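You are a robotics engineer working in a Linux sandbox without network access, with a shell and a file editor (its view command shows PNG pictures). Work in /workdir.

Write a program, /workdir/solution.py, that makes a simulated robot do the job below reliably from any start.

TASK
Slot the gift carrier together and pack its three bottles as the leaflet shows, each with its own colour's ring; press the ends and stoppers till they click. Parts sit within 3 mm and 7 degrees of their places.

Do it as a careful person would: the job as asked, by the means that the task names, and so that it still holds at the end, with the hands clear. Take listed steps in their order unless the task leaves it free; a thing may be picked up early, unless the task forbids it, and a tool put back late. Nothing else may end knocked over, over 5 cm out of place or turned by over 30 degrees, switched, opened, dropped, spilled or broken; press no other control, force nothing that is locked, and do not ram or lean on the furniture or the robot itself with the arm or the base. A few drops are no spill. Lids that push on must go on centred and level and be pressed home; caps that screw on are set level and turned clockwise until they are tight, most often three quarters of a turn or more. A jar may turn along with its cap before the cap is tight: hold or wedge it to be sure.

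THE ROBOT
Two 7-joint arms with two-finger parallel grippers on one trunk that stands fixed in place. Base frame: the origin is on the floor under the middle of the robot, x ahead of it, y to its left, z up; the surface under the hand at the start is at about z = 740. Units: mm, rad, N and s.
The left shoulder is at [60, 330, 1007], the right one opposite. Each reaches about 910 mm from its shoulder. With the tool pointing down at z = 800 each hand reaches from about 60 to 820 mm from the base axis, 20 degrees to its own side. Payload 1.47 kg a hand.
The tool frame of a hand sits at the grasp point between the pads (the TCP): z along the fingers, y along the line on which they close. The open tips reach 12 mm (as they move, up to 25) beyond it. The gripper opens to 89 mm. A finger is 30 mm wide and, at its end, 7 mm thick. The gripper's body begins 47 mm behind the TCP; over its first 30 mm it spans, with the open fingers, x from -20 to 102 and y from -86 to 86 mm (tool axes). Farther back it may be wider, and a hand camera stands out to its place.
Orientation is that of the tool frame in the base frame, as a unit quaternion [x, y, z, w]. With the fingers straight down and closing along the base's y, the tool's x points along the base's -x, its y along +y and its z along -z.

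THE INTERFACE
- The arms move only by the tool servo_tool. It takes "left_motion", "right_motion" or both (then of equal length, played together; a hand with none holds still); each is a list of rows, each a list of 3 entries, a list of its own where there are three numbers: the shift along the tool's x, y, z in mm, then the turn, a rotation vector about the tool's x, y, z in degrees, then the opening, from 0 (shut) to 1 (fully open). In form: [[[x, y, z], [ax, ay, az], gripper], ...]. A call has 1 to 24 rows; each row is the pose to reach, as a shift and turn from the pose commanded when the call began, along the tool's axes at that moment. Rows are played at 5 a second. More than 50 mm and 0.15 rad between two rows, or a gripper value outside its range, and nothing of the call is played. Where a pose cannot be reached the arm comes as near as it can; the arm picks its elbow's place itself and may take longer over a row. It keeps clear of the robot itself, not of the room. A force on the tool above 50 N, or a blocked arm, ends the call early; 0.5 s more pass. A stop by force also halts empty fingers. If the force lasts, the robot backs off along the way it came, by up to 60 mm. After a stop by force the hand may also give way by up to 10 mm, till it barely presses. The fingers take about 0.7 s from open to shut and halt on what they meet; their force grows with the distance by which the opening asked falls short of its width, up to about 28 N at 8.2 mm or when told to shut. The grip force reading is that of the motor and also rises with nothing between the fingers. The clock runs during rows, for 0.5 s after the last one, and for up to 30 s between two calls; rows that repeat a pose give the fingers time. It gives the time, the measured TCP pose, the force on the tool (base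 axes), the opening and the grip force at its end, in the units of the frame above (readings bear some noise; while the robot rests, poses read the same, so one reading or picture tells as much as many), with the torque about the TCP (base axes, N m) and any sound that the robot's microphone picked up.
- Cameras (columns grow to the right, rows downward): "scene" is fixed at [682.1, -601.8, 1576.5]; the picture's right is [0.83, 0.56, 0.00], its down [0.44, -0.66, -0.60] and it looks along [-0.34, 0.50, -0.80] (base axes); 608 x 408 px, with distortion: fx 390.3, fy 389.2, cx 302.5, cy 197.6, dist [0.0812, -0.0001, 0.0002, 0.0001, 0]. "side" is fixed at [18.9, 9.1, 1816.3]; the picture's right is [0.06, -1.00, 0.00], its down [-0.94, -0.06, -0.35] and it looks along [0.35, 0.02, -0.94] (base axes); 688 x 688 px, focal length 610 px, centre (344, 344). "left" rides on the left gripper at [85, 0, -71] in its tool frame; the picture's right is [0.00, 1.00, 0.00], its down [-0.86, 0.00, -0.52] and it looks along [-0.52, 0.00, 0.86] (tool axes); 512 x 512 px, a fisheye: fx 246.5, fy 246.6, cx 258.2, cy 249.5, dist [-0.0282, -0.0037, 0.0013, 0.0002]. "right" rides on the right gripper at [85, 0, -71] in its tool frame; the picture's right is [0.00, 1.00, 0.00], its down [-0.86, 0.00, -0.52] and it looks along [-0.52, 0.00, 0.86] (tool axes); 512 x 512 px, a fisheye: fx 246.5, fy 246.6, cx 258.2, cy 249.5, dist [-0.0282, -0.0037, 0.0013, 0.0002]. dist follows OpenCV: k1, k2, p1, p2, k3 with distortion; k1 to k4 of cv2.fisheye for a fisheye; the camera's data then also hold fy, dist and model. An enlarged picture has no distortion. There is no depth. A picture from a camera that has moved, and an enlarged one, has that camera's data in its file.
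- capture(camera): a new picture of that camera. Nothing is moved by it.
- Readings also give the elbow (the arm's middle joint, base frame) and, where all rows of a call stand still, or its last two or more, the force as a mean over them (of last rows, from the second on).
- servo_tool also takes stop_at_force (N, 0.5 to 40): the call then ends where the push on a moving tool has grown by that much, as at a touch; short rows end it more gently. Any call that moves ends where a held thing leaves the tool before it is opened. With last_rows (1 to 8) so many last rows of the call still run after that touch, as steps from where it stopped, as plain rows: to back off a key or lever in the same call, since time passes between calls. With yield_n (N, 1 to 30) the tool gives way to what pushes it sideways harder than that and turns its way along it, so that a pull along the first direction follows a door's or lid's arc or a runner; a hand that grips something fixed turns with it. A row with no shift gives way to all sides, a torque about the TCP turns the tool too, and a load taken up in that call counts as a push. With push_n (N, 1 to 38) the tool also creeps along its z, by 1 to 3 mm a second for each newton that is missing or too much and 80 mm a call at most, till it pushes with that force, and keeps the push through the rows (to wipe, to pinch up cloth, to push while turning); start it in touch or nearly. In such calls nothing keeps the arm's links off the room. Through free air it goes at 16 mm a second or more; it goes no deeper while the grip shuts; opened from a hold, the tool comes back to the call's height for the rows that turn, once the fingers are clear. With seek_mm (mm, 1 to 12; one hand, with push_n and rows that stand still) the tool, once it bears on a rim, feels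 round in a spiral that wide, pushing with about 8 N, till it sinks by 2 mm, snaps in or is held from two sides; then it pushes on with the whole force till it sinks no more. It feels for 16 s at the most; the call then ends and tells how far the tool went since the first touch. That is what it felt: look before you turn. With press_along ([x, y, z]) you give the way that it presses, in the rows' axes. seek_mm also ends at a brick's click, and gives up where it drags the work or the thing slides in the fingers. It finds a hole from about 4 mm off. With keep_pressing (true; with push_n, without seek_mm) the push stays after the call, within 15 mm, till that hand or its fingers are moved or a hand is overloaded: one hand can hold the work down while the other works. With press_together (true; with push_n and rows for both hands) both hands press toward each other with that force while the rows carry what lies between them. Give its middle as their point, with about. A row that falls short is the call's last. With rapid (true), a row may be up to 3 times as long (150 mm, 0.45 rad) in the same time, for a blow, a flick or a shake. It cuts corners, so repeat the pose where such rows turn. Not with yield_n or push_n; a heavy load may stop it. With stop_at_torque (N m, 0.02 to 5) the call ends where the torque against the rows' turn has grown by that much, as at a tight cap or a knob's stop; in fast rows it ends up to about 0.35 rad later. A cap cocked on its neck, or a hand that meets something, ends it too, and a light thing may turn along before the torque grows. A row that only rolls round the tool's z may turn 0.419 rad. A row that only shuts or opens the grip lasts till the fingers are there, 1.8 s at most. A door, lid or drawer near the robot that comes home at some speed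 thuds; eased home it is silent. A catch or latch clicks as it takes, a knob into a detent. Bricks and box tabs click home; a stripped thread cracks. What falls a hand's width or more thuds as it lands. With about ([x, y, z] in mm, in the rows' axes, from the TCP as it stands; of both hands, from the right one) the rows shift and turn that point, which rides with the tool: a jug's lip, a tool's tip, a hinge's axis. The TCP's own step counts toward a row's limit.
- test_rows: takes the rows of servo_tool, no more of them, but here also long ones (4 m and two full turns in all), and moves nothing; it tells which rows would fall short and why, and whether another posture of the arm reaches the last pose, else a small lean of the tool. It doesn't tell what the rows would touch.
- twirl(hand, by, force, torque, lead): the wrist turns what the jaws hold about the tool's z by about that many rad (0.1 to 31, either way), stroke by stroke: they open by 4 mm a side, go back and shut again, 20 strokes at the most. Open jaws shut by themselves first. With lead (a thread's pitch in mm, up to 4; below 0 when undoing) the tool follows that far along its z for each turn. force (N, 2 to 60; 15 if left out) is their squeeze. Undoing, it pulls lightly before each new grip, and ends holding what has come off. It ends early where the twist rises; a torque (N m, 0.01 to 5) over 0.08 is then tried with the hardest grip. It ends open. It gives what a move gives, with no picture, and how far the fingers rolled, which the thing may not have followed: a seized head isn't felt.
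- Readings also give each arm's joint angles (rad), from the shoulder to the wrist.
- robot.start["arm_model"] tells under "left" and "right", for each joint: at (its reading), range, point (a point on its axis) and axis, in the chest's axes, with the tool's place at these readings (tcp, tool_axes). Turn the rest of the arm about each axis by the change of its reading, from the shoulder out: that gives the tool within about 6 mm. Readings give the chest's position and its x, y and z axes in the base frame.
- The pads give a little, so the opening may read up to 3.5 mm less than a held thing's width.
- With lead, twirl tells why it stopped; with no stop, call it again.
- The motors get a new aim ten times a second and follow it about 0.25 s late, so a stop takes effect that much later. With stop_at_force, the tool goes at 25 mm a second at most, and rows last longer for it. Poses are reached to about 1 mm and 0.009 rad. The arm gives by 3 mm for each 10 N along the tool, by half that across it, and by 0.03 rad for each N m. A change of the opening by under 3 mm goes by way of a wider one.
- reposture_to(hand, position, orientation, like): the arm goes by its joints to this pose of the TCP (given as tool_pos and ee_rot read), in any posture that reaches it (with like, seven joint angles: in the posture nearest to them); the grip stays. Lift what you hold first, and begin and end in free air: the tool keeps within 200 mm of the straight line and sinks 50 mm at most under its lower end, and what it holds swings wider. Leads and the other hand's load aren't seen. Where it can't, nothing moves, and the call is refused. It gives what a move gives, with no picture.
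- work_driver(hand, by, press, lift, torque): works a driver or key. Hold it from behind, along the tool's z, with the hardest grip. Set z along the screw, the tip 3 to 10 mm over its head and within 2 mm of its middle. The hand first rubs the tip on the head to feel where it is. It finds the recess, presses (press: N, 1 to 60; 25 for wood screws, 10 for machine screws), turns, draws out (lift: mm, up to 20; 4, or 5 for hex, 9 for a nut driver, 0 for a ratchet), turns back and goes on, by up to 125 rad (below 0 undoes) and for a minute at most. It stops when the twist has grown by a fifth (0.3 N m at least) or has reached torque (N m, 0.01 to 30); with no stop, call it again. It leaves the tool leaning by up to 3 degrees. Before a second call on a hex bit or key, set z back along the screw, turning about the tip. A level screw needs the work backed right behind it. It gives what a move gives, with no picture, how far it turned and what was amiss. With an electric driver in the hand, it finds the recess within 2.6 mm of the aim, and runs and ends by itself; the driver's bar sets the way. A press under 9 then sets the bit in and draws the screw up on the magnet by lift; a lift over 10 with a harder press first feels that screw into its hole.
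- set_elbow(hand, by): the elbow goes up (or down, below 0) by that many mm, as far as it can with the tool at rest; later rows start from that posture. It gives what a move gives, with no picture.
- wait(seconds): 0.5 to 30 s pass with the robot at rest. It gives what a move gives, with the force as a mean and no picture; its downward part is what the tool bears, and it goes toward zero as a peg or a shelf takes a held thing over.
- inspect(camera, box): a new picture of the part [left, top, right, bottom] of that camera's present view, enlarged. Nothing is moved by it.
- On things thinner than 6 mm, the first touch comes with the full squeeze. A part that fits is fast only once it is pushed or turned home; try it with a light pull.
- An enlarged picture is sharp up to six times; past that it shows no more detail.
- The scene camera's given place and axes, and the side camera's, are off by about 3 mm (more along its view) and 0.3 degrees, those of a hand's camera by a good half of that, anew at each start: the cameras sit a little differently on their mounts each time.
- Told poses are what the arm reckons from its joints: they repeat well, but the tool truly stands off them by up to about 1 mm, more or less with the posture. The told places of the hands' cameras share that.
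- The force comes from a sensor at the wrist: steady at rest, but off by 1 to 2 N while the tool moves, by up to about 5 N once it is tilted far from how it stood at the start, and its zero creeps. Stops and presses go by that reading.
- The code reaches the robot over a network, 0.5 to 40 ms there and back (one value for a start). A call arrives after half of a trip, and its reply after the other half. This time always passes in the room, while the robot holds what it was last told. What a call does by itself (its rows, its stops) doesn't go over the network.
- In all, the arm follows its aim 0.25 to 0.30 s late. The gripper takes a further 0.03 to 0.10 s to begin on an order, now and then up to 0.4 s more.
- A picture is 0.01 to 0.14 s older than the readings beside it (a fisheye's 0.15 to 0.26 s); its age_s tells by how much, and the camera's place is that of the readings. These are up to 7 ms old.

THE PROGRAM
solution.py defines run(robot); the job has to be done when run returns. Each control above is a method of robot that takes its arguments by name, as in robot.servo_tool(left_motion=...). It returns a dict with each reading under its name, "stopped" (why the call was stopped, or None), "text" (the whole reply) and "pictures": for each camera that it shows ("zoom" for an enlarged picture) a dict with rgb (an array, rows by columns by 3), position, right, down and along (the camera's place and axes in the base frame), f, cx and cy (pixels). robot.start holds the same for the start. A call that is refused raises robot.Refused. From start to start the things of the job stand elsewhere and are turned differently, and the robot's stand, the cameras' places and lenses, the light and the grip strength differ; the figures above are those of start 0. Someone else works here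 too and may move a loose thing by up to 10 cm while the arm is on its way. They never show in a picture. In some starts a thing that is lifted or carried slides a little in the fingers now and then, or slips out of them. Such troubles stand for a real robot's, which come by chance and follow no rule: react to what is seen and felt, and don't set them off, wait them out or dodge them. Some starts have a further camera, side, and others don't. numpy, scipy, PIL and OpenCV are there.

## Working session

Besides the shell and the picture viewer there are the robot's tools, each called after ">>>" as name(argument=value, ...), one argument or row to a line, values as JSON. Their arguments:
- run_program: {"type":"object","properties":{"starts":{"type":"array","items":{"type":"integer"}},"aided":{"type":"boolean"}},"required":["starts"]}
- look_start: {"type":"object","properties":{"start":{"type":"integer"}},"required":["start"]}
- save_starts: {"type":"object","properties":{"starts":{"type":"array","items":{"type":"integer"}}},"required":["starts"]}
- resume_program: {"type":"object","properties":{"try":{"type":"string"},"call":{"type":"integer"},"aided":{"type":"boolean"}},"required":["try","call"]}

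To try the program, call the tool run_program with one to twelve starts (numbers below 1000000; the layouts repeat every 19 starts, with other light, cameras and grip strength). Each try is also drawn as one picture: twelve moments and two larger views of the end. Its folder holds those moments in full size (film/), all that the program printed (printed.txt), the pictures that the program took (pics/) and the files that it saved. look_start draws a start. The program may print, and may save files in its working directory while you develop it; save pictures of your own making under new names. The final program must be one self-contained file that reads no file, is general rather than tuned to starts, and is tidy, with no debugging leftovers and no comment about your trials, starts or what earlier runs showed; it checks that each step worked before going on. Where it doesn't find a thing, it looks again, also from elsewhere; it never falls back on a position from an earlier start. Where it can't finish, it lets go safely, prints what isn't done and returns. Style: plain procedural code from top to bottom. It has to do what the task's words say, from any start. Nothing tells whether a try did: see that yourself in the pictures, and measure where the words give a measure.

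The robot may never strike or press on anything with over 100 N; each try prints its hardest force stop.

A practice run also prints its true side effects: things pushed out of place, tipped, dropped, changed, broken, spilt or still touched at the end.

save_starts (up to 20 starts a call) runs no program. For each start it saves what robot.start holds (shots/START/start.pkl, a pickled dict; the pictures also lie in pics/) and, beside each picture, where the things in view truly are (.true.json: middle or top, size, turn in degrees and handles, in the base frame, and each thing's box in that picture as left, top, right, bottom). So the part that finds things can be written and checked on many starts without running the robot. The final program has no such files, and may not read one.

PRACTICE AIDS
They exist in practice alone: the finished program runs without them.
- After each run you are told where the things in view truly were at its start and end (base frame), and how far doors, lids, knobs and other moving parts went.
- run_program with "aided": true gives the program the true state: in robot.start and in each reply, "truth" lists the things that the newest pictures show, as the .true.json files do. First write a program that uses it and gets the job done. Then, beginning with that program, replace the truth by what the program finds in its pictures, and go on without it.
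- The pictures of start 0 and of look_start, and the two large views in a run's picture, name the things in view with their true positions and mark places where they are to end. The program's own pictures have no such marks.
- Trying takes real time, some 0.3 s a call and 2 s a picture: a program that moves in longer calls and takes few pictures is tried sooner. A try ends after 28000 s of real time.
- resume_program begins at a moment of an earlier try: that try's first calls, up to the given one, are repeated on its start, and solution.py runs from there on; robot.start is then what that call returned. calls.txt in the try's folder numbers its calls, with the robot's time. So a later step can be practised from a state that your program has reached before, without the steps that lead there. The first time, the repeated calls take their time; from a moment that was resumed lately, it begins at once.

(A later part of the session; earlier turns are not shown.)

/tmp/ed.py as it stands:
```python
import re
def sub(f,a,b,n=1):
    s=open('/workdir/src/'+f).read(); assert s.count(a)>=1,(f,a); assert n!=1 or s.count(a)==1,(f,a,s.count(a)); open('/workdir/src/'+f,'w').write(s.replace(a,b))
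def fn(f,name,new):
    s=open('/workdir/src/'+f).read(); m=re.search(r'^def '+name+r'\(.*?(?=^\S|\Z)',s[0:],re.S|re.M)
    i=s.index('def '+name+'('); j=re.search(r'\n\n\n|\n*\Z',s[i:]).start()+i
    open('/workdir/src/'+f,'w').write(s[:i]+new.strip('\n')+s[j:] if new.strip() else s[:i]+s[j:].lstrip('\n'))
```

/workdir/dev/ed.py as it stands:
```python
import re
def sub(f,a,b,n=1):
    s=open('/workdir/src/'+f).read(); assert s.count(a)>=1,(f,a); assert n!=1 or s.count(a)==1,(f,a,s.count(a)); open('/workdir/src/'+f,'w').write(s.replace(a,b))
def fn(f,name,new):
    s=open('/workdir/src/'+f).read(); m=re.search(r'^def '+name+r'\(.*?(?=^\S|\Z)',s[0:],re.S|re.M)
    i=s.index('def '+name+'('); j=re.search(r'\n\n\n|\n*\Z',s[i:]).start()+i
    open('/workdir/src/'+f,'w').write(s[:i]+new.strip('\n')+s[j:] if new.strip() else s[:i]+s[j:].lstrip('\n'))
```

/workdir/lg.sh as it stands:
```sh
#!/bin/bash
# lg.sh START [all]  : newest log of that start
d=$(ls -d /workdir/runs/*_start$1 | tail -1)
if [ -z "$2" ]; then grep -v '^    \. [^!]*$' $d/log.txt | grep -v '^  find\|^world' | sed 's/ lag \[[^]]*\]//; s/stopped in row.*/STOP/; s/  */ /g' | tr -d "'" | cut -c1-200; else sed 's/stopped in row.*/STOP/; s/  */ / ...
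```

>>> run_program(
  starts=[2,45,46,51,55,38,39,41,54,56,42,44],
  aided=true,
)

```text
start 2: the program ran to its end; ended at 755 s after 413 calls; force stops 0; side effects: none; picture: runs/026_start2/film.png
truly, at the start (base frame, mm): carrier floor middle [530.0, 31.0, 748.0], turned -89.0 degrees; carrier side middle [427.0, 295.0, 771.0], turned -90.0 degrees; carrier divider middle [625.0, 299.0, 772.0], turned -90.0 degrees; handle peg middle [363.0, 325.0, 757.0], turned 59.0 degrees; carrier side middle [472.0, 295.0, 771.0], turned -90.0 degrees; carrier divider middle [625.0, 253.0, 772.0], turned -90.0 degrees; handle peg middle [374.0, 236.0, 757.0], turned -75.0 degrees; handle bar middle [431.0, 19.0, 746.0], turned 78.0 degrees; red gift bottle middle [757.0, -314.0, 815.0], turned -55.0 degrees; red neck ring middle [493.0, -376.0, 752.0], turned 29.0 degrees; yellow gift bottle middle [625.0, -286.0, 821.0], turned -32.0 degrees; yellow neck ring middle [646.0, -376.0, 752.0], turned -131.0 degrees; blue gift bottle middle [639.0, 49.0, 815.0], turned 71.0 degrees; blue neck ring middle [619.0, -200.0, 752.0], turned -80.0 degrees; carrier end middle [625.0, 395.0, 853.0], turned -90.0 degrees; carrier end middle [625.0, 347.0, 853.0], turned -90.0 degrees
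truly, at the end (base frame, mm): carrier floor middle [529.0, 31.0, 748.0], turned -88.0 degrees; carrier side middle [561.0, 31.0, 789.0], turned 92.0 degrees; carrier divider middle [529.0, 62.0, 800.0], turned 92.0 degrees; handle peg middle [533.0, -77.0, 943.0], turned -24.0 degrees; carrier side middle [498.0, 30.0, 789.0], turned -88.0 degrees; carrier divider middle [530.0, 0.0, 800.0], turned -88.0 degrees; handle peg middle [527.0, 137.0, 943.0], turned 4.0 degrees; handle bar middle [529.0, 30.0, 938.0], turned 92.0 degrees; red gift bottle middle [527.0, 94.0, 831.0], turned 37.0 degrees; red neck ring middle [528.0, 92.0, 870.0], turned -179.0 degrees; yellow gift bottle middle [530.0, 31.0, 831.0], turned 44.0 degrees; yellow neck ring middle [530.0, 30.0, 870.0], turned 44.0 degrees; blue gift bottle middle [532.0, -31.0, 831.0], turned 12.0 degrees; blue neck ring middle [532.0, -31.0, 870.0], turned -76.0 degrees; carrier end middle [532.0, -64.0, 852.0], turned -88.0 degrees; carrier end middle [527.0, 125.0, 852.0], turned -88.0 degrees

start 45: the program ran to its end; ended at 1398 s after 704 calls; force stops 0; side effects: carrier peg0 on the floor; picture: runs/026_start45/film.png
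truly, at the start (base frame, mm): carrier floor middle [627.0, 15.0, 748.0], turned -90.0 degrees; carrier side middle [472.0, 317.0, 771.0], turned -97.0 degrees; carrier divider middle [669.0, 296.0, 772.0], turned -97.0 degrees; handle peg middle [601.0, -127.0, 757.0], turned -133.0 degrees; carrier side middle [517.0, 311.0, 771.0], turned -97.0 degrees; carrier divider middle [663.0, 250.0, 772.0], turned -97.0 degrees; handle peg middle [718.0, 5.0, 757.0], turned -23.0 degrees; handle bar middle [608.0, 77.0, 762.0], turned -3.0 degrees; red gift bottle middle [518.0, -14.0, 815.0], turned 116.0 degrees; red neck ring middle [566.0, -462.0, 746.0], turned -105.0 degrees; yellow gift bottle middle [680.0, -365.0, 821.0], turned -90.0 degrees; yellow neck ring middle [728.0, -444.0, 746.0], turned 179.0 degrees; blue gift bottle middle [664.0, -245.0, 821.0], turned 42.0 degrees; blue neck ring middle [467.0, -108.0, 746.0], turned 121.0 degrees; carrier end middle [681.0, 391.0, 853.0], turned -97.0 degrees; carrier end middle [675.0, 343.0, 853.0], turned -97.0 degrees
truly, at the end (base frame, mm): carrier floor middle [572.0, 14.0, 748.0], turned -90.0 degrees; carrier side middle [603.0, 14.0, 789.0], turned 90.0 degrees; carrier divider middle [572.0, -17.0, 800.0], turned -89.0 degrees; handle peg middle [333.0, -100.0, 6.0], turned -150.0 degrees; carrier side middle [540.0, 14.0, 789.0], turned 90.0 degrees; carrier divider middle [572.0, 45.0, 800.0], turned -90.0 degrees; handle peg middle [571.0, 121.0, 943.0], turned 50.0 degrees; handle bar middle [572.0, 15.0, 938.0], turned -90.0 degrees; red gift bottle middle [572.0, 76.0, 831.0], turned 149.0 degrees; red neck ring middle [572.0, 75.0, 870.0], turned 77.0 degrees; yellow gift bottle middle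 [572.0, 15.0, 831.0], turned -15.0 degrees; yellow neck ring middle [573.0, 15.0, 870.0], turned 19.0 degrees; blue gift bottle middle [573.0, -47.0, 831.0], turned -63.0 degrees; blue neck ring middle [573.0, -48.0, 870.0], turned 32.0 degrees; carrier end middle [572.0, -80.0, 852.0], turned -90.0 degrees; carrier end middle [571.0, 109.0, 852.0], turned -90.0 degrees
Not done: peg

start 46: the program ran to its end; ended at 798 s after 433 calls; force stops 0; side effects: none; picture: runs/026_start46/film.png
truly, at the start (base frame, mm): carrier floor middle [537.0, 32.0, 748.0], turned -173.0 degrees; carrier side middle [378.0, 318.0, 771.0], turned -93.0 degrees; carrier divider middle [576.0, 311.0, 772.0], turned -93.0 degrees; handle peg middle [491.0, 295.0, 763.0], turned 47.0 degrees; carrier side middle [423.0, 315.0, 771.0], turned -93.0 degrees; carrier divider middle [573.0, 265.0, 772.0], turned -93.0 degrees; handle peg middle [591.0, 124.0, 757.0], turned 113.0 degrees; handle bar middle [334.0, 369.0, 748.0], turned -92.0 degrees; red gift bottle middle [716.0, -341.0, 815.0], turned 32.0 degrees; red neck ring middle [465.0, -431.0, 746.0], turned -97.0 degrees; yellow gift bottle middle [600.0, -313.0, 821.0], turned -113.0 degrees; yellow neck ring middle [566.0, -229.0, 752.0], turned -19.0 degrees; blue gift bottle middle [580.0, -155.0, 821.0], turned -90.0 degrees; blue neck ring middle [436.0, -225.0, 752.0], turned -130.0 degrees; carrier end middle [581.0, 407.0, 853.0], turned -93.0 degrees; carrier end middle [578.0, 359.0, 853.0], turned -93.0 degrees
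truly, at the end (base frame, mm): carrier floor middle [537.0, 33.0, 748.0], turned -173.0 degrees; carrier side middle [541.0, 2.0, 789.0], turned -173.0 degrees; carrier divider middle [568.0, 36.0, 800.0], turned -173.0 degrees; handle peg middle [643.0, 46.0, 943.0], turned 86.0 degrees; carrier side middle [534.0, 63.0, 789.0], turned -173.0 degrees; carrier divider middle [507.0, 29.0, 800.0], turned -173.0 degrees; handle peg middle [432.0, 20.0, 943.0], turned -164.0 degrees; handle bar middle [537.0, 33.0, 938.0], turned 7.0 degrees; red gift bottle middle [600.0, 40.0, 831.0], turned 40.0 degrees; red neck ring middle [598.0, 40.0, 870.0], turned -132.0 degrees; yellow gift bottle middle [538.0, 32.0, 831.0], turned -91.0 degrees; yellow neck ring middle [537.0, 30.0, 870.0], turned 3.0 degrees; blue gift bottle middle [476.0, 26.0, 831.0], turned 82.0 degrees; blue neck ring middle [476.0, 26.0, 870.0], turned -137.0 degrees; carrier end middle [443.0, 21.0, 852.0], turned -173.0 degrees; carrier end middle [631.0, 44.0, 852.0], turned -173.0 degrees
Not seen in its place: floor

start 51: the program ran to its end; ended at 760 s after 434 calls; force stops 0; side effects: none; picture: runs/026_start51/film.png
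truly, at the start (base frame, mm): carrier floor middle [384.0, 53.0, 748.0], turned 33.0 degrees; carrier side middle [327.0, 295.0, 771.0], turned -90.0 degrees; carrier divider middle [525.0, 299.0, 772.0], turned -90.0 degrees; handle peg middle [624.0, 364.0, 757.0], turned -21.0 degrees; carrier side middle [372.0, 295.0, 771.0], turned -90.0 degrees; carrier divider middle [525.0, 253.0, 772.0], turned -90.0 degrees; handle peg middle [422.0, 340.0, 763.0], turned 22.0 degrees; handle bar middle [448.0, 438.0, 746.0], turned -179.0 degrees; red gift bottle middle [435.0, -99.0, 815.0], turned -66.0 degrees; red neck ring middle [667.0, -362.0, 746.0], turned 53.0 degrees; yellow gift bottle middle [569.0, -493.0, 815.0], turned 37.0 degrees; yellow neck ring middle [572.0, -19.0, 746.0], turned 54.0 degrees; blue gift bottle middle [530.0, -205.0, 821.0], turned -90.0 degrees; blue neck ring middle [475.0, -306.0, 752.0], turned -172.0 degrees; carrier end middle [525.0, 395.0, 853.0], turned -90.0 degrees; carrier end middle [525.0, 347.0, 853.0], turned -90.0 degrees
truly, at the end (base frame, mm): carrier floor middle [384.0, 54.0, 748.0], turned 32.0 degrees; carrier side middle [401.0, 28.0, 789.0], turned 33.0 degrees; carrier divider middle [411.0, 71.0, 800.0], turned -147.0 degrees; handle peg middle [474.0, 110.0, 943.0], turned 14.0 degrees; carrier side middle [368.0, 80.0, 789.0], turned 33.0 degrees; carrier divider middle [358.0, 37.0, 800.0], turned -147.0 degrees; handle peg middle [293.0, -4.0, 943.0], turned -103.0 degrees; handle bar middle [383.0, 53.0, 938.0], turned -148.0 degrees; red gift bottle middle [436.0, 88.0, 831.0], turned 41.0 degrees; red neck ring middle [437.0, 87.0, 870.0], turned 83.0 degrees; yellow gift bottle middle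 [385.0, 55.0, 831.0], turned 100.0 degrees; yellow neck ring middle [384.0, 56.0, 870.0], turned 104.0 degrees; blue gift bottle middle [333.0, 20.0, 831.0], turned 3.0 degrees; blue neck ring middle [332.0, 18.0, 870.0], turned -137.0 degrees; carrier end middle [304.0, 3.0, 852.0], turned -147.0 degrees; carrier end middle [464.0, 104.0, 852.0], turned -148.0 degrees
Not seen in its place: floor

start 55: the program ran to its end; ended at 814 s after 454 calls; force stops 0; side effects: none; picture: runs/026_start55/film.png
truly, at the start (base frame, mm): carrier floor middle [565.0, 8.0, 748.0], turned 5.0 degrees; carrier side middle [427.0, 345.0, 771.0], turned -90.0 degrees; carrier divider middle [625.0, 349.0, 772.0], turned -90.0 degrees; handle peg middle [671.0, 141.0, 757.0], turned -51.0 degrees; carrier side middle [472.0, 345.0, 771.0], turned -90.0 degrees; carrier divider middle [625.0, 303.0, 772.0], turned -90.0 degrees; handle peg middle [699.0, 99.0, 757.0], turned 115.0 degrees; handle bar middle [527.0, 488.0, 746.0], turned -180.0 degrees; red gift bottle middle [537.0, -258.0, 821.0], turned 13.0 degrees; red neck ring middle [422.0, -416.0, 746.0], turned 69.0 degrees; yellow gift bottle middle [630.0, -315.0, 821.0], turned -90.0 degrees; yellow neck ring middle [519.0, -167.0, 752.0], turned -123.0 degrees; blue gift bottle middle [575.0, 139.0, 815.0], turned -5.0 degrees; blue neck ring middle [555.0, -336.0, 752.0], turned 165.0 degrees; carrier end middle [625.0, 445.0, 853.0], turned -90.0 degrees; carrier end middle [625.0, 397.0, 853.0], turned -90.0 degrees
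truly, at the end (base frame, mm): carrier floor middle [566.0, 8.0, 748.0], turned 5.0 degrees; carrier side middle [568.0, -23.0, 789.0], turned -175.0 degrees; carrier divider middle [596.0, 10.0, 800.0], turned -175.0 degrees; handle peg middle [673.0, 18.0, 943.0], turned -15.0 degrees; carrier side middle [563.0, 39.0, 789.0], turned -175.0 degrees; carrier divider middle [535.0, 5.0, 800.0], turned -175.0 degrees; handle peg middle [460.0, -1.0, 943.0], turned -66.0 degrees; handle bar middle [567.0, 8.0, 938.0], turned 5.0 degrees; red gift bottle middle [626.0, 14.0, 831.0], turned -27.0 degrees; red neck ring middle [627.0, 14.0, 870.0], turned 148.0 degrees; yellow gift bottle middle [566.0, 8.0, 831.0], turned -70.0 degrees; yellow neck ring middle [565.0, 6.0, 870.0], turned -89.0 degrees; blue gift bottle middle [503.0, 2.0, 831.0], turned -165.0 degrees; blue neck ring middle [503.0, 2.0, 870.0], turned -101.0 degrees; carrier end middle [472.0, 0.0, 852.0], turned -175.0 degrees; carrier end middle [660.0, 17.0, 852.0], turned -174.0 degrees
Not seen in its place: floor

start 38: the program ran to its end; ended at 770 s after 434 calls; force stops 0; side effects: none; picture: runs/026_start38/film.png
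truly, at the start (base frame, mm): carrier floor middle [338.0, 83.0, 748.0], turned -81.0 degrees; carrier side middle [279.0, 368.0, 771.0], turned -92.0 degrees; carrier divider middle [477.0, 366.0, 772.0], turned -92.0 degrees; handle peg middle [528.0, 80.0, 757.0], turned 109.0 degrees; carrier side middle [324.0, 366.0, 771.0], turned -92.0 degrees; carrier divider middle [476.0, 320.0, 772.0], turned -92.0 degrees; handle peg middle [230.0, 145.0, 757.0], turned 160.0 degrees; handle bar middle [365.0, 64.0, 762.0], turned 56.0 degrees; red gift bottle middle [383.0, -297.0, 821.0], turned -130.0 degrees; red neck ring middle [381.0, -430.0, 746.0], turned -171.0 degrees; yellow gift bottle middle [480.0, -315.0, 821.0], turned -90.0 degrees; yellow neck ring middle [385.0, -155.0, 752.0], turned -90.0 degrees; blue gift bottle middle [480.0, -155.0, 821.0], turned -90.0 degrees; blue neck ring middle [602.0, -311.0, 746.0], turned 39.0 degrees; carrier end middle [480.0, 462.0, 853.0], turned -92.0 degrees; carrier end middle [479.0, 414.0, 853.0], turned -92.0 degrees
truly, at the end (base frame, mm): carrier floor middle [339.0, 83.0, 748.0], turned -81.0 degrees; carrier side middle [370.0, 87.0, 789.0], turned -81.0 degrees; carrier divider middle [334.0, 113.0, 800.0], turned -81.0 degrees; handle peg middle [322.0, 188.0, 943.0], turned -153.0 degrees; carrier side middle [309.0, 77.0, 789.0], turned 99.0 degrees; carrier divider middle [345.0, 52.0, 800.0], turned -81.0 degrees; handle peg middle [355.0, -23.0, 943.0], turned -126.0 degrees; handle bar middle [339.0, 82.0, 938.0], turned 99.0 degrees; red gift bottle middle [330.0, 143.0, 831.0], turned -106.0 degrees; red neck ring middle [330.0, 144.0, 870.0], turned -119.0 degrees; yellow gift bottle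 middle [340.0, 83.0, 831.0], turned -6.0 degrees; yellow neck ring middle [340.0, 83.0, 870.0], turned -127.0 degrees; blue gift bottle middle [350.0, 21.0, 831.0], turned -111.0 degrees; blue neck ring middle [349.0, 21.0, 870.0], turned -38.0 degrees; carrier end middle [354.0, -11.0, 852.0], turned -81.0 degrees; carrier end middle [324.0, 176.0, 852.0], turned -81.0 degrees

start 39: the program ran to its end; ended at 585 s after 291 calls; force stops 0; side effects: none; picture: runs/026_start39/film.png
truly, at the start (base frame, mm): carrier floor middle [548.0, 107.0, 748.0], turned -86.0 degrees; carrier side middle [427.0, 395.0, 771.0], turned -90.0 degrees; carrier divider middle [625.0, 399.0, 772.0], turned -90.0 degrees; handle peg middle [381.0, 391.0, 757.0], turned -132.0 degrees; carrier side middle [472.0, 395.0, 771.0], turned -90.0 degrees; carrier divider middle [625.0, 353.0, 772.0], turned -90.0 degrees; handle peg middle [747.0, 342.0, 757.0], turned 79.0 degrees; handle bar middle [504.0, 174.0, 762.0], turned -18.0 degrees; red gift bottle middle [669.0, 0.0, 815.0], turned -24.0 degrees; red neck ring middle [528.0, -182.0, 752.0], turned -149.0 degrees; yellow gift bottle middle [624.0, -233.0, 821.0], turned 68.0 degrees; yellow neck ring middle [507.0, -84.0, 752.0], turned -179.0 degrees; blue gift bottle middle [613.0, -114.0, 821.0], turned -180.0 degrees; blue neck ring middle [597.0, -386.0, 746.0], turned -40.0 degrees; carrier end middle [625.0, 495.0, 853.0], turned -90.0 degrees; carrier end middle [625.0, 447.0, 853.0], turned -90.0 degrees
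truly, at the end (base frame, mm): carrier floor middle [548.0, 108.0, 748.0], turned -86.0 degrees; carrier side middle [579.0, 110.0, 789.0], turned 94.0 degrees; carrier divider middle [625.0, 403.0, 759.0], turned -85.0 degrees; handle peg middle [381.0, 391.0, 757.0], turned -132.0 degrees; carrier side middle [517.0, 106.0, 789.0], turned 94.0 degrees; carrier divider middle [546.0, 139.0, 800.0], turned -86.0 degrees; handle peg middle [747.0, 342.0, 757.0], turned 79.0 degrees; handle bar middle [510.0, -414.0, 746.0], turned -23.0 degrees; red gift bottle middle [669.0, 0.0, 815.0], turned -24.0 degrees; red neck ring middle [528.0, -182.0, 752.0], turned -149.0 degrees; yellow gift bottle middle [624.0, -233.0, 821.0], turned 68.0 degrees; yellow neck ring middle [507.0, -84.0, 752.0], turned -179.0 degrees; blue gift bottle middle [613.0, -114.0, 821.0], turned -180.0 degrees; blue neck ring middle [597.0, -386.0, 746.0], turned -40.0 degrees; carrier end middle [554.0, 14.0, 852.0], turned -86.0 degrees; carrier end middle [541.0, 203.0, 852.0], turned -86.0 degrees
Not done: divider, red bottle, blue bottle, yellow bottle, red ring, yellow ring, blue ring, stopper, stopper, stopper, bar, peg, peg

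start 41: the program ran to its end; ended at 852 s after 462 calls; force stops 0; side effects: none; picture: runs/026_start41/film.png
truly, at the start (base frame, mm): carrier floor middle [590.0, 76.0, 748.0], turned -92.0 degrees; carrier side middle [480.0, 369.0, 771.0], turned -92.0 degrees; carrier divider middle [678.0, 368.0, 772.0], turned -92.0 degrees; handle peg middle [484.0, 164.0, 757.0], turned -7.0 degrees; carrier side middle [525.0, 368.0, 771.0], turned -92.0 degrees; carrier divider middle [677.0, 322.0, 772.0], turned -92.0 degrees; handle peg middle [869.0, 332.0, 757.0], turned -171.0 degrees; handle bar middle [575.0, 164.0, 762.0], turned -100.0 degrees; red gift bottle middle [808.0, -212.0, 815.0], turned 94.0 degrees; red neck ring middle [500.0, -278.0, 752.0], turned -53.0 degrees; yellow gift bottle middle [706.0, 4.0, 815.0], turned -21.0 degrees; yellow neck ring middle [725.0, 168.0, 746.0], turned 27.0 degrees; blue gift bottle middle [696.0, 82.0, 815.0], turned -89.0 degrees; blue neck ring middle [595.0, -209.0, 752.0], turned -84.0 degrees; carrier end middle [680.0, 464.0, 853.0], turned -92.0 degrees; carrier end middle [679.0, 416.0, 853.0], turned -92.0 degrees
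truly, at the end (base frame, mm): carrier floor middle [590.0, 76.0, 748.0], turned -92.0 degrees; carrier side middle [621.0, 76.0, 789.0], turned 88.0 degrees; carrier divider middle [590.0, 45.0, 800.0], turned -92.0 degrees; handle peg middle [593.0, 184.0, 943.0], turned 28.0 degrees; carrier side middle [559.0, 78.0, 789.0], turned -92.0 degrees; carrier divider middle [592.0, 108.0, 800.0], turned -92.0 degrees; handle peg middle [586.0, -29.0, 943.0], turned 131.0 degrees; handle bar middle [590.0, 77.0, 938.0], turned 88.0 degrees; red gift bottle middle [593.0, 138.0, 831.0], turned 160.0 degrees; red neck ring middle [593.0, 136.0, 870.0], turned -51.0 degrees; yellow gift bottle middle [590.0, 76.0, 831.0], turned -71.0 degrees; yellow neck ring middle [590.0, 76.0, 870.0], turned -76.0 degrees; blue gift bottle middle [589.0, 14.0, 831.0], turned -136.0 degrees; blue neck ring middle [589.0, 13.0, 870.0], turned -15.0 degrees; carrier end middle [587.0, -18.0, 852.0], turned -92.0 degrees; carrier end middle [593.0, 171.0, 852.0], turned -92.0 degrees

start 54: the program ran to its end; ended at 740 s after 409 calls; force stops 0; side effects: none; picture: runs/026_start54/film.png
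truly, at the start (base frame, mm): carrier floor middle [420.0, 53.0, 748.0], turned 92.0 degrees; carrier side middle [374.0, 333.0, 771.0], turned -89.0 degrees; carrier divider middle [572.0, 339.0, 772.0], turned -89.0 degrees; handle peg middle [614.0, 487.0, 757.0], turned 48.0 degrees; carrier side middle [419.0, 333.0, 771.0], turned -89.0 degrees; carrier divider middle [573.0, 293.0, 772.0], turned -89.0 degrees; handle peg middle [351.0, 318.0, 763.0], turned 168.0 degrees; handle bar middle [501.0, 207.0, 757.0], turned -92.0 degrees; red gift bottle middle [580.0, -235.0, 821.0], turned -90.0 degrees; red neck ring middle [478.0, -390.0, 746.0], turned 79.0 degrees; yellow gift bottle middle [558.0, -315.0, 821.0], turned -123.0 degrees; yellow neck ring middle [455.0, -186.0, 752.0], turned -122.0 degrees; blue gift bottle middle [711.0, -260.0, 815.0], turned 146.0 degrees; blue neck ring middle [596.0, -62.0, 746.0], turned -178.0 degrees; carrier end middle [571.0, 435.0, 853.0], turned -89.0 degrees; carrier end middle [572.0, 387.0, 853.0], turned -89.0 degrees
truly, at the end (base frame, mm): carrier floor middle [419.0, 52.0, 748.0], turned 92.0 degrees; carrier side middle [451.0, 54.0, 789.0], turned -88.0 degrees; carrier divider middle [419.0, 83.0, 800.0], turned -87.0 degrees; handle peg middle [424.0, -53.0, 943.0], turned 13.0 degrees; carrier side middle [389.0, 51.0, 789.0], turned -88.0 degrees; carrier divider middle [421.0, 22.0, 800.0], turned -88.0 degrees; handle peg middle [415.0, 159.0, 943.0], turned -128.0 degrees; handle bar middle [420.0, 53.0, 938.0], turned -88.0 degrees; red gift bottle middle [418.0, 114.0, 831.0], turned -15.0 degrees; red neck ring middle [417.0, 114.0, 870.0], turned -103.0 degrees; yellow gift bottle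 middle [420.0, 52.0, 831.0], turned -45.0 degrees; yellow neck ring middle [418.0, 51.0, 870.0], turned -59.0 degrees; blue gift bottle middle [423.0, -9.0, 831.0], turned 57.0 degrees; blue neck ring middle [423.0, -9.0, 870.0], turned -175.0 degrees; carrier end middle [415.0, 147.0, 852.0], turned -87.0 degrees; carrier end middle [423.0, -42.0, 852.0], turned -88.0 degrees

start 56: the program ran to its end; ended at 868 s after 463 calls; force stops 0; side effects: none; picture: runs/026_start56/film.png
truly, at the start (base frame, mm): carrier floor middle [538.0, 82.0, 748.0], turned -83.0 degrees; carrier side middle [479.0, 405.0, 771.0], turned -93.0 degrees; carrier divider middle [677.0, 399.0, 772.0], turned -93.0 degrees; handle peg middle [427.0, 112.0, 757.0], turned -61.0 degrees; carrier side middle [524.0, 403.0, 771.0], turned -93.0 degrees; carrier divider middle [675.0, 353.0, 772.0], turned -93.0 degrees; handle peg middle [698.0, 191.0, 757.0], turned 103.0 degrees; handle bar middle [561.0, 105.0, 762.0], turned -90.0 degrees; red gift bottle middle [680.0, -185.0, 821.0], turned -90.0 degrees; red neck ring middle [799.0, -207.0, 746.0], turned 64.0 degrees; yellow gift bottle middle [680.0, -265.0, 821.0], turned -90.0 degrees; yellow neck ring middle [588.0, -391.0, 746.0], turned -173.0 degrees; blue gift bottle middle [680.0, -105.0, 821.0], turned -90.0 degrees; blue neck ring middle [650.0, -26.0, 746.0], turned 116.0 degrees; carrier end middle [682.0, 495.0, 853.0], turned -93.0 degrees; carrier end middle [680.0, 447.0, 853.0], turned -93.0 degrees
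truly, at the end (base frame, mm): carrier floor middle [537.0, 83.0, 748.0], turned -83.0 degrees; carrier side middle [569.0, 86.0, 789.0], turned 97.0 degrees; carrier divider middle [542.0, 52.0, 800.0], turned -83.0 degrees; handle peg middle [524.0, 189.0, 943.0], turned 159.0 degrees; carrier side middle [507.0, 79.0, 789.0], turned 97.0 degrees; carrier divider middle [535.0, 113.0, 800.0], turned -83.0 degrees; handle peg middle [550.0, -22.0, 943.0], turned 33.0 degrees; handle bar middle [537.0, 83.0, 938.0], turned -83.0 degrees; red gift bottle middle [531.0, 143.0, 831.0], turned -11.0 degrees; red neck ring middle [530.0, 144.0, 870.0], turned 164.0 degrees; yellow gift bottle middle [539.0, 84.0, 831.0], turned -8.0 degrees; yellow neck ring middle [538.0, 83.0, 870.0], turned -165.0 degrees; blue gift bottle middle [546.0, 21.0, 831.0], turned -143.0 degrees; blue neck ring middle [545.0, 21.0, 870.0], turned -69.0 degrees; carrier end middle [526.0, 177.0, 852.0], turned -83.0 degrees; carrier end middle [548.0, -11.0, 852.0], turned -83.0 degrees

start 42: the program ran to its end; ended at 744 s after 418 calls; force stops 0; side effects: none; picture: runs/026_start42/film.png
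truly, at the start (base frame, mm): carrier floor middle [438.0, 67.0, 748.0], turned -91.0 degrees; carrier side middle [327.0, 345.0, 771.0], turned -90.0 degrees; carrier divider middle [525.0, 349.0, 772.0], turned -90.0 degrees; handle peg middle [273.0, 451.0, 757.0], turned 22.0 degrees; carrier side middle [372.0, 345.0, 771.0], turned -90.0 degrees; carrier divider middle [525.0, 303.0, 772.0], turned -90.0 degrees; handle peg middle [338.0, 152.0, 757.0], turned -95.0 degrees; handle bar middle [372.0, 191.0, 746.0], turned -179.0 degrees; red gift bottle middle [323.0, 79.0, 815.0], turned -57.0 degrees; red neck ring middle [303.0, -2.0, 746.0], turned 8.0 degrees; yellow gift bottle middle [513.0, -221.0, 821.0], turned 164.0 degrees; yellow neck ring middle [340.0, -434.0, 746.0], turned -27.0 degrees; blue gift bottle middle [412.0, -210.0, 821.0], turned 179.0 degrees; blue neck ring middle [581.0, -45.0, 746.0], turned 105.0 degrees; carrier end middle [525.0, 445.0, 853.0], turned -90.0 degrees; carrier end middle [525.0, 397.0, 853.0], turned -90.0 degrees
truly, at the end (base frame, mm): carrier floor middle [438.0, 67.0, 748.0], turned -91.0 degrees; carrier side middle [469.0, 66.0, 789.0], turned 89.0 degrees; carrier divider middle [439.0, 98.0, 800.0], turned -91.0 degrees; handle peg middle [437.0, -40.0, 943.0], turned -101.0 degrees; carrier side middle [407.0, 67.0, 789.0], turned 89.0 degrees; carrier divider middle [438.0, 36.0, 800.0], turned -91.0 degrees; handle peg middle [439.0, 174.0, 943.0], turned -58.0 degrees; handle bar middle [438.0, 67.0, 938.0], turned 89.0 degrees; red gift bottle middle [439.0, 128.0, 831.0], turned 17.0 degrees; red neck ring middle [440.0, 129.0, 870.0], turned -40.0 degrees; yellow gift bottle middle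 [439.0, 67.0, 831.0], turned -142.0 degrees; yellow neck ring middle [440.0, 68.0, 870.0], turned 73.0 degrees; blue gift bottle middle [438.0, 6.0, 831.0], turned -106.0 degrees; blue neck ring middle [437.0, 4.0, 870.0], turned 76.0 degrees; carrier end middle [436.0, -28.0, 852.0], turned -91.0 degrees; carrier end middle [440.0, 161.0, 852.0], turned -91.0 degrees

start 44: the program ran to its end; ended at 762 s after 423 calls; force stops 0; side effects: none; picture: runs/026_start44/film.png
truly, at the start (base frame, mm): carrier floor middle [595.0, -95.0, 748.0], turned -90.0 degrees; carrier side middle [477.0, 195.0, 771.0], turned -90.0 degrees; carrier divider middle [675.0, 199.0, 772.0], turned -90.0 degrees; handle peg middle [717.0, -129.0, 757.0], turned -73.0 degrees; carrier side middle [522.0, 195.0, 771.0], turned -90.0 degrees; carrier divider middle [675.0, 153.0, 772.0], turned -90.0 degrees; handle peg middle [440.0, -83.0, 757.0], turned 124.0 degrees; handle bar middle [516.0, -52.0, 746.0], turned 73.0 degrees; red gift bottle middle [571.0, -328.0, 821.0], turned -98.0 degrees; red neck ring middle [559.0, -564.0, 746.0], turned 75.0 degrees; yellow gift bottle middle [680.0, -465.0, 821.0], turned -90.0 degrees; yellow neck ring middle [706.0, -213.0, 746.0], turned 150.0 degrees; blue gift bottle middle [680.0, -305.0, 821.0], turned -90.0 degrees; blue neck ring middle [463.0, -203.0, 746.0], turned 62.0 degrees; carrier end middle [675.0, 295.0, 853.0], turned -90.0 degrees; carrier end middle [675.0, 247.0, 853.0], turned -90.0 degrees
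truly, at the end (base frame, mm): carrier floor middle [595.0, -96.0, 748.0], turned -90.0 degrees; carrier side middle [626.0, -96.0, 789.0], turned -90.0 degrees; carrier divider middle [595.0, -65.0, 800.0], turned -90.0 degrees; handle peg middle [595.0, -203.0, 943.0], turned -171.0 degrees; carrier side middle [564.0, -96.0, 789.0], turned -90.0 degrees; carrier divider middle [596.0, -127.0, 800.0], turned -90.0 degrees; handle peg middle [594.0, 11.0, 943.0], turned -130.0 degrees; handle bar middle [595.0, -96.0, 938.0], turned 90.0 degrees; red gift bottle middle [595.0, -33.0, 831.0], turned -7.0 degrees; red neck ring middle [596.0, -33.0, 870.0], turned -122.0 degrees; yellow gift bottle middle [597.0, -95.0, 831.0], turned 0.0 degrees; yellow neck ring middle [596.0, -95.0, 870.0], turned -91.0 degrees; blue gift bottle middle [596.0, -158.0, 831.0], turned -179.0 degrees; blue neck ring middle [595.0, -157.0, 870.0], turned -105.0 degrees; carrier end middle [595.0, -1.0, 852.0], turned -90.0 degrees; carrier end middle [595.0, -190.0, 852.0], turned -90.0 degrees
```

```bash
cd /workdir; cp -r src /tmp/src_026; mkdir -p dev/keep; cp solution.py dev/keep/sol_026.py
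dev/sm.sh 39 45 | cut -c1-150 | awk '!/NO ROUTE/ || c++<4' | head -90
```

```text
== 39
ASIDE bar (503.4,174.9,755.5,162.1) [ 510.03 -414. 740. ] {hand: right, tilt: 0, along: -90, turn: 180, opening: 32.0}
 . 184 r n12 force=2.5 [ 426.8 -379.6 766.9] F [0.3 0.1 0.5] w 16.0 g 28.2 ! STOP
STEP dark divider [31.25 0. ] left tilt 0 0 22.0 0.0 4.8 708
LIFTED divider err [-0.2 0.1 8.2] tilt 1 26.6
 held v49 divider [0.96 1.05 1.01 1.02] [-0. 0.1 8. -0. -1.5 0.1] err [-1. 0.5 0. ] tilt 1
STEP dark divider [-31.25 0. ] left tilt 0 0 22.0 0.0 4.6 743
 . 374 l n18 [623.8 400.9 963. ] F [0.9 0.5 0.1] w 0.0 g 22.6 ! STOP
 CARRIER [0.85 0.86 0.56 0.48 0.33 0.15 0.25] (547.3,108.5,740.0,93.6)
END 988.6207883358002
== 45
ASIDE bar (608.6,77.3,756.2,177.0,L0.3) [425.91 48.44 740. ] {hand: left, tilt: 0, along: 0, turn: 180, opening: 32.0}
 . 173 l n11 force=2.5 [426.3 48.1 766.7] F [-0.3 0. 0.4] w 16.0 g 24.0 ! STOP
SNAG side (472.1,316.0,746.4,82.9)
ASIDE bottle (517.4,-14.6,740.4) [ 568.43 -258.24 746. ] {hand: right, tilt: 0, along: 0, turn: 30, opening: 42.0}
 . 225 r n10 force=2.5 [ 569.3 -258.3 901.2] F [ 0.1 -0.3 -2.1] w 26.1 g 24.0 ! STOP
SNAG side (472.1,316.0,746.4,82.9)
PUSH floor (627.5,15.3,740.0,90.0) [-55. 0. 0.] left
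 . 264 l n17 force=8 [677.7 15.9 769.4] F [-0.3 0.4 -0.1] w 49.9 g 0.1 ! STOP
SNAG side (472.1,316.0,746.4,82.9)
PUSH floor (616.8,15.2,739.8,90.2) [-55. -0.18 0. ] left
 . 293 l n17 force=8 [672.7 15.8 767.4] F [ 0. 0.4 -0.2] w 49.9 g 0.1 ! STOP
SNAG side (472.1,316.0,746.4,82.9)
PUSH floor (609.2,16.0,740.0,89.8) [-55. 0.19 0. ] left
 . 320 l n17 force=8 [637.6 14.7 766.5] F [ 0.2 0.2 -0.2] w 49.9 g 0.0 ! STOP
STEP light end [94.5 0. ] left tilt 0 0 17.0 0.0 8.1 712
 . 363 l n6 force=4.0 [573.3 112.2 959.4] F [0.6 0. 0.5] w 9.0 g 23.7 ! STOP
 . 368 l n5 force=4.0 [571.4 109.8 959.5] F [0.7 0. 0.6] w 9.0 g 23.9 ! STOP
 feel [ 0. -0.25] [-0.5 -0.89 -4.02]
 . 374 l n6 force=4.0 [574.1 110.8 958.7] F [0.8 0. 0.8] w 9.0 g 24.1 ! STOP
 feel [-0.25 0. ] [ 2.6 -0.29 -3.22]
 . 379 l n5 force=4.0 [573.1 110.1 958.6] F [ 0.5 0.1 -0.6] w 9.0 g 23.9 ! STOP
 feel [-0.25 0. ] [ 0.4 -0.59 -3.12]
 . 382 l n6 force=4.0 [572.2 111.2 958.7] F [ 0. -0.1 0.4] w 9.0 g 24.0 ! STOP
 feel [-0.5 0.25] [-0.89 0.11 -3.22]
 held v39 end [0.94 0.97 0.89 0.95] [-0.3 0.1 4.8 0. -2.2 0. ] err [ 0. 0.1 -0.8] tilt 3
STEP light side [ 0. 31.] left tilt 0 -23 22.0 0.0 5.9 831
 held v49 side [0.95 0.99 0.96 0.98] [-0.1 -0. 5.4 -0. -1.5 0.1] err [ 0.2 0. -3.4] tilt 3
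STEP red bottle [62.4 0. ] right tilt 14 0 42.0 0.0 7.1 986
 . 571 r n23 [ 562.7 -257. 1070.2] F [ 0.2 -0.1 -0.3] w 0.0 g 18.2 ! STOP
 CARRIER [0.64 0.63 0.37 0.37 0.23 0.23 0.23] (572.3,13.9,740.2,90.6)
SNAG peg (601.2,-127.0,740.8)
ASIDE peg (601.2,-127.0,740.8) [ 414.77 -111.78 740. ] {hand: right, tilt: 14, along: 0, turn: 60, opening: 21.0}
 . 631 r n11 force=2.5 [ 415.4 -111.1 793.1] F [0.6 0. 0.1] w 12.9 g 24.3 ! STOP
AGAIN STEP red bottle [62.4 0. ] right tilt 14 0 42.0 0.0 7.1 1090
STEP blue bottle [-62.4 0. ] right tilt 14 0 42.0 0.0 8.0 1132
 NO ROUTE right [ 571.26 -12.78 1006.63]
 . 702 r n10 force=2.5 [ 657.5 -244.6 899.6] F [-0.1 0.1 -1.5] w 25.7 g 23.8 ! STOP
 CARRIER [0.73 0.73 0.43 0.26 0.16 0.25 0.11] (572.1,13.8,740.1,90.3)
AGAIN STEP blue bottle [-62.4 0. ] right tilt 27 0 42.0 0.0 10.5 1173
STEP red ring [62.4 0. ] right tilt 0 0 62.0 5.0 7.4 1241
 held v99 ring [ 0.91 0.99 -0.02 0.85] [-0.1 -0. 5.8 0. -0.8 0. ] err [-0.5 0.5 -5. ]
STEP blue ring [-62.4 0. ] left tilt 14 0 62.0 5.0 10.5 1308
 see v105 ring 1 met 0.11 share 0.03 (471.9,-105.1,740.6) [ 3.5 2.9 -0.1 0. 0. -0. ] err [-17.1 -36.1 0.6]
AGAIN STEP blue ring [-62.4 0. ] right tilt -14 0 62.0 5.0 10.5 1335
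STEP dark stopper [-62.4 0. ] right tilt 14 0 43.5 0.0 10.5 1433
 home? 1.9 True
STEP dark bar [0. 0.] right tilt 0 -117 32.0 0 5.3 1467
 . 1028 r n5 force=7 [418.6 -64.8 775.6] F [-0.1 0. -0.4] w 31.6 g 0.1 ! STOP
AGAIN STEP dark bar [0. 0.] right tilt 0 -117 32.0 0 5.3 1477
 . 1038 r n4 [416.7 -68.1 767.6] F [-0.2 0.2 -0.3] w 16.0 g 23.9 ! heard: thud
STEP green peg [106.6 0. ] left tilt 0 0 29.0 11.5 6.2 1534
 see v134 peg 1 met 0.08 share 0.00 (409.7,-112.5,740.2) [-1.8 5.3 0.2 -0. -0. 0. ] err [-308.3 -117.5 -0.3]
AGAIN STEP green peg [106.6 0. ] left tilt 14 0 29.0 11.5 8.6 1616
 feel [0. 0.5] [-0.19 -0.02 4.63]
END 1831.7616002559662
```

```bash
cd /workdir && ls && wc -l src/*.py && cat mk.sh
```

```text
__pycache__
dev
lg.sh
mk.sh
mont.py
pics
runs
shots
solution.py
src
start0
tt.py
v
  316 src/a_shapes.py
  268 src/b_vision.py
  126 src/c_find.py
  321 src/d_plan.py
  250 src/e_move.py
  279 src/f_work.py
  240 src/g_job.py
 1800 total
#!/bin/bash
# mk.sh [final | extra files]
cd /workdir
if [ "$1" = final ]; then cat src/*.py | grep -v '#dev$' > solution.py
else cat src/*.py dev/hooks.py "$@" > solution.py; fi
python3 -m py_compile solution.py && wc -l solution.py
```

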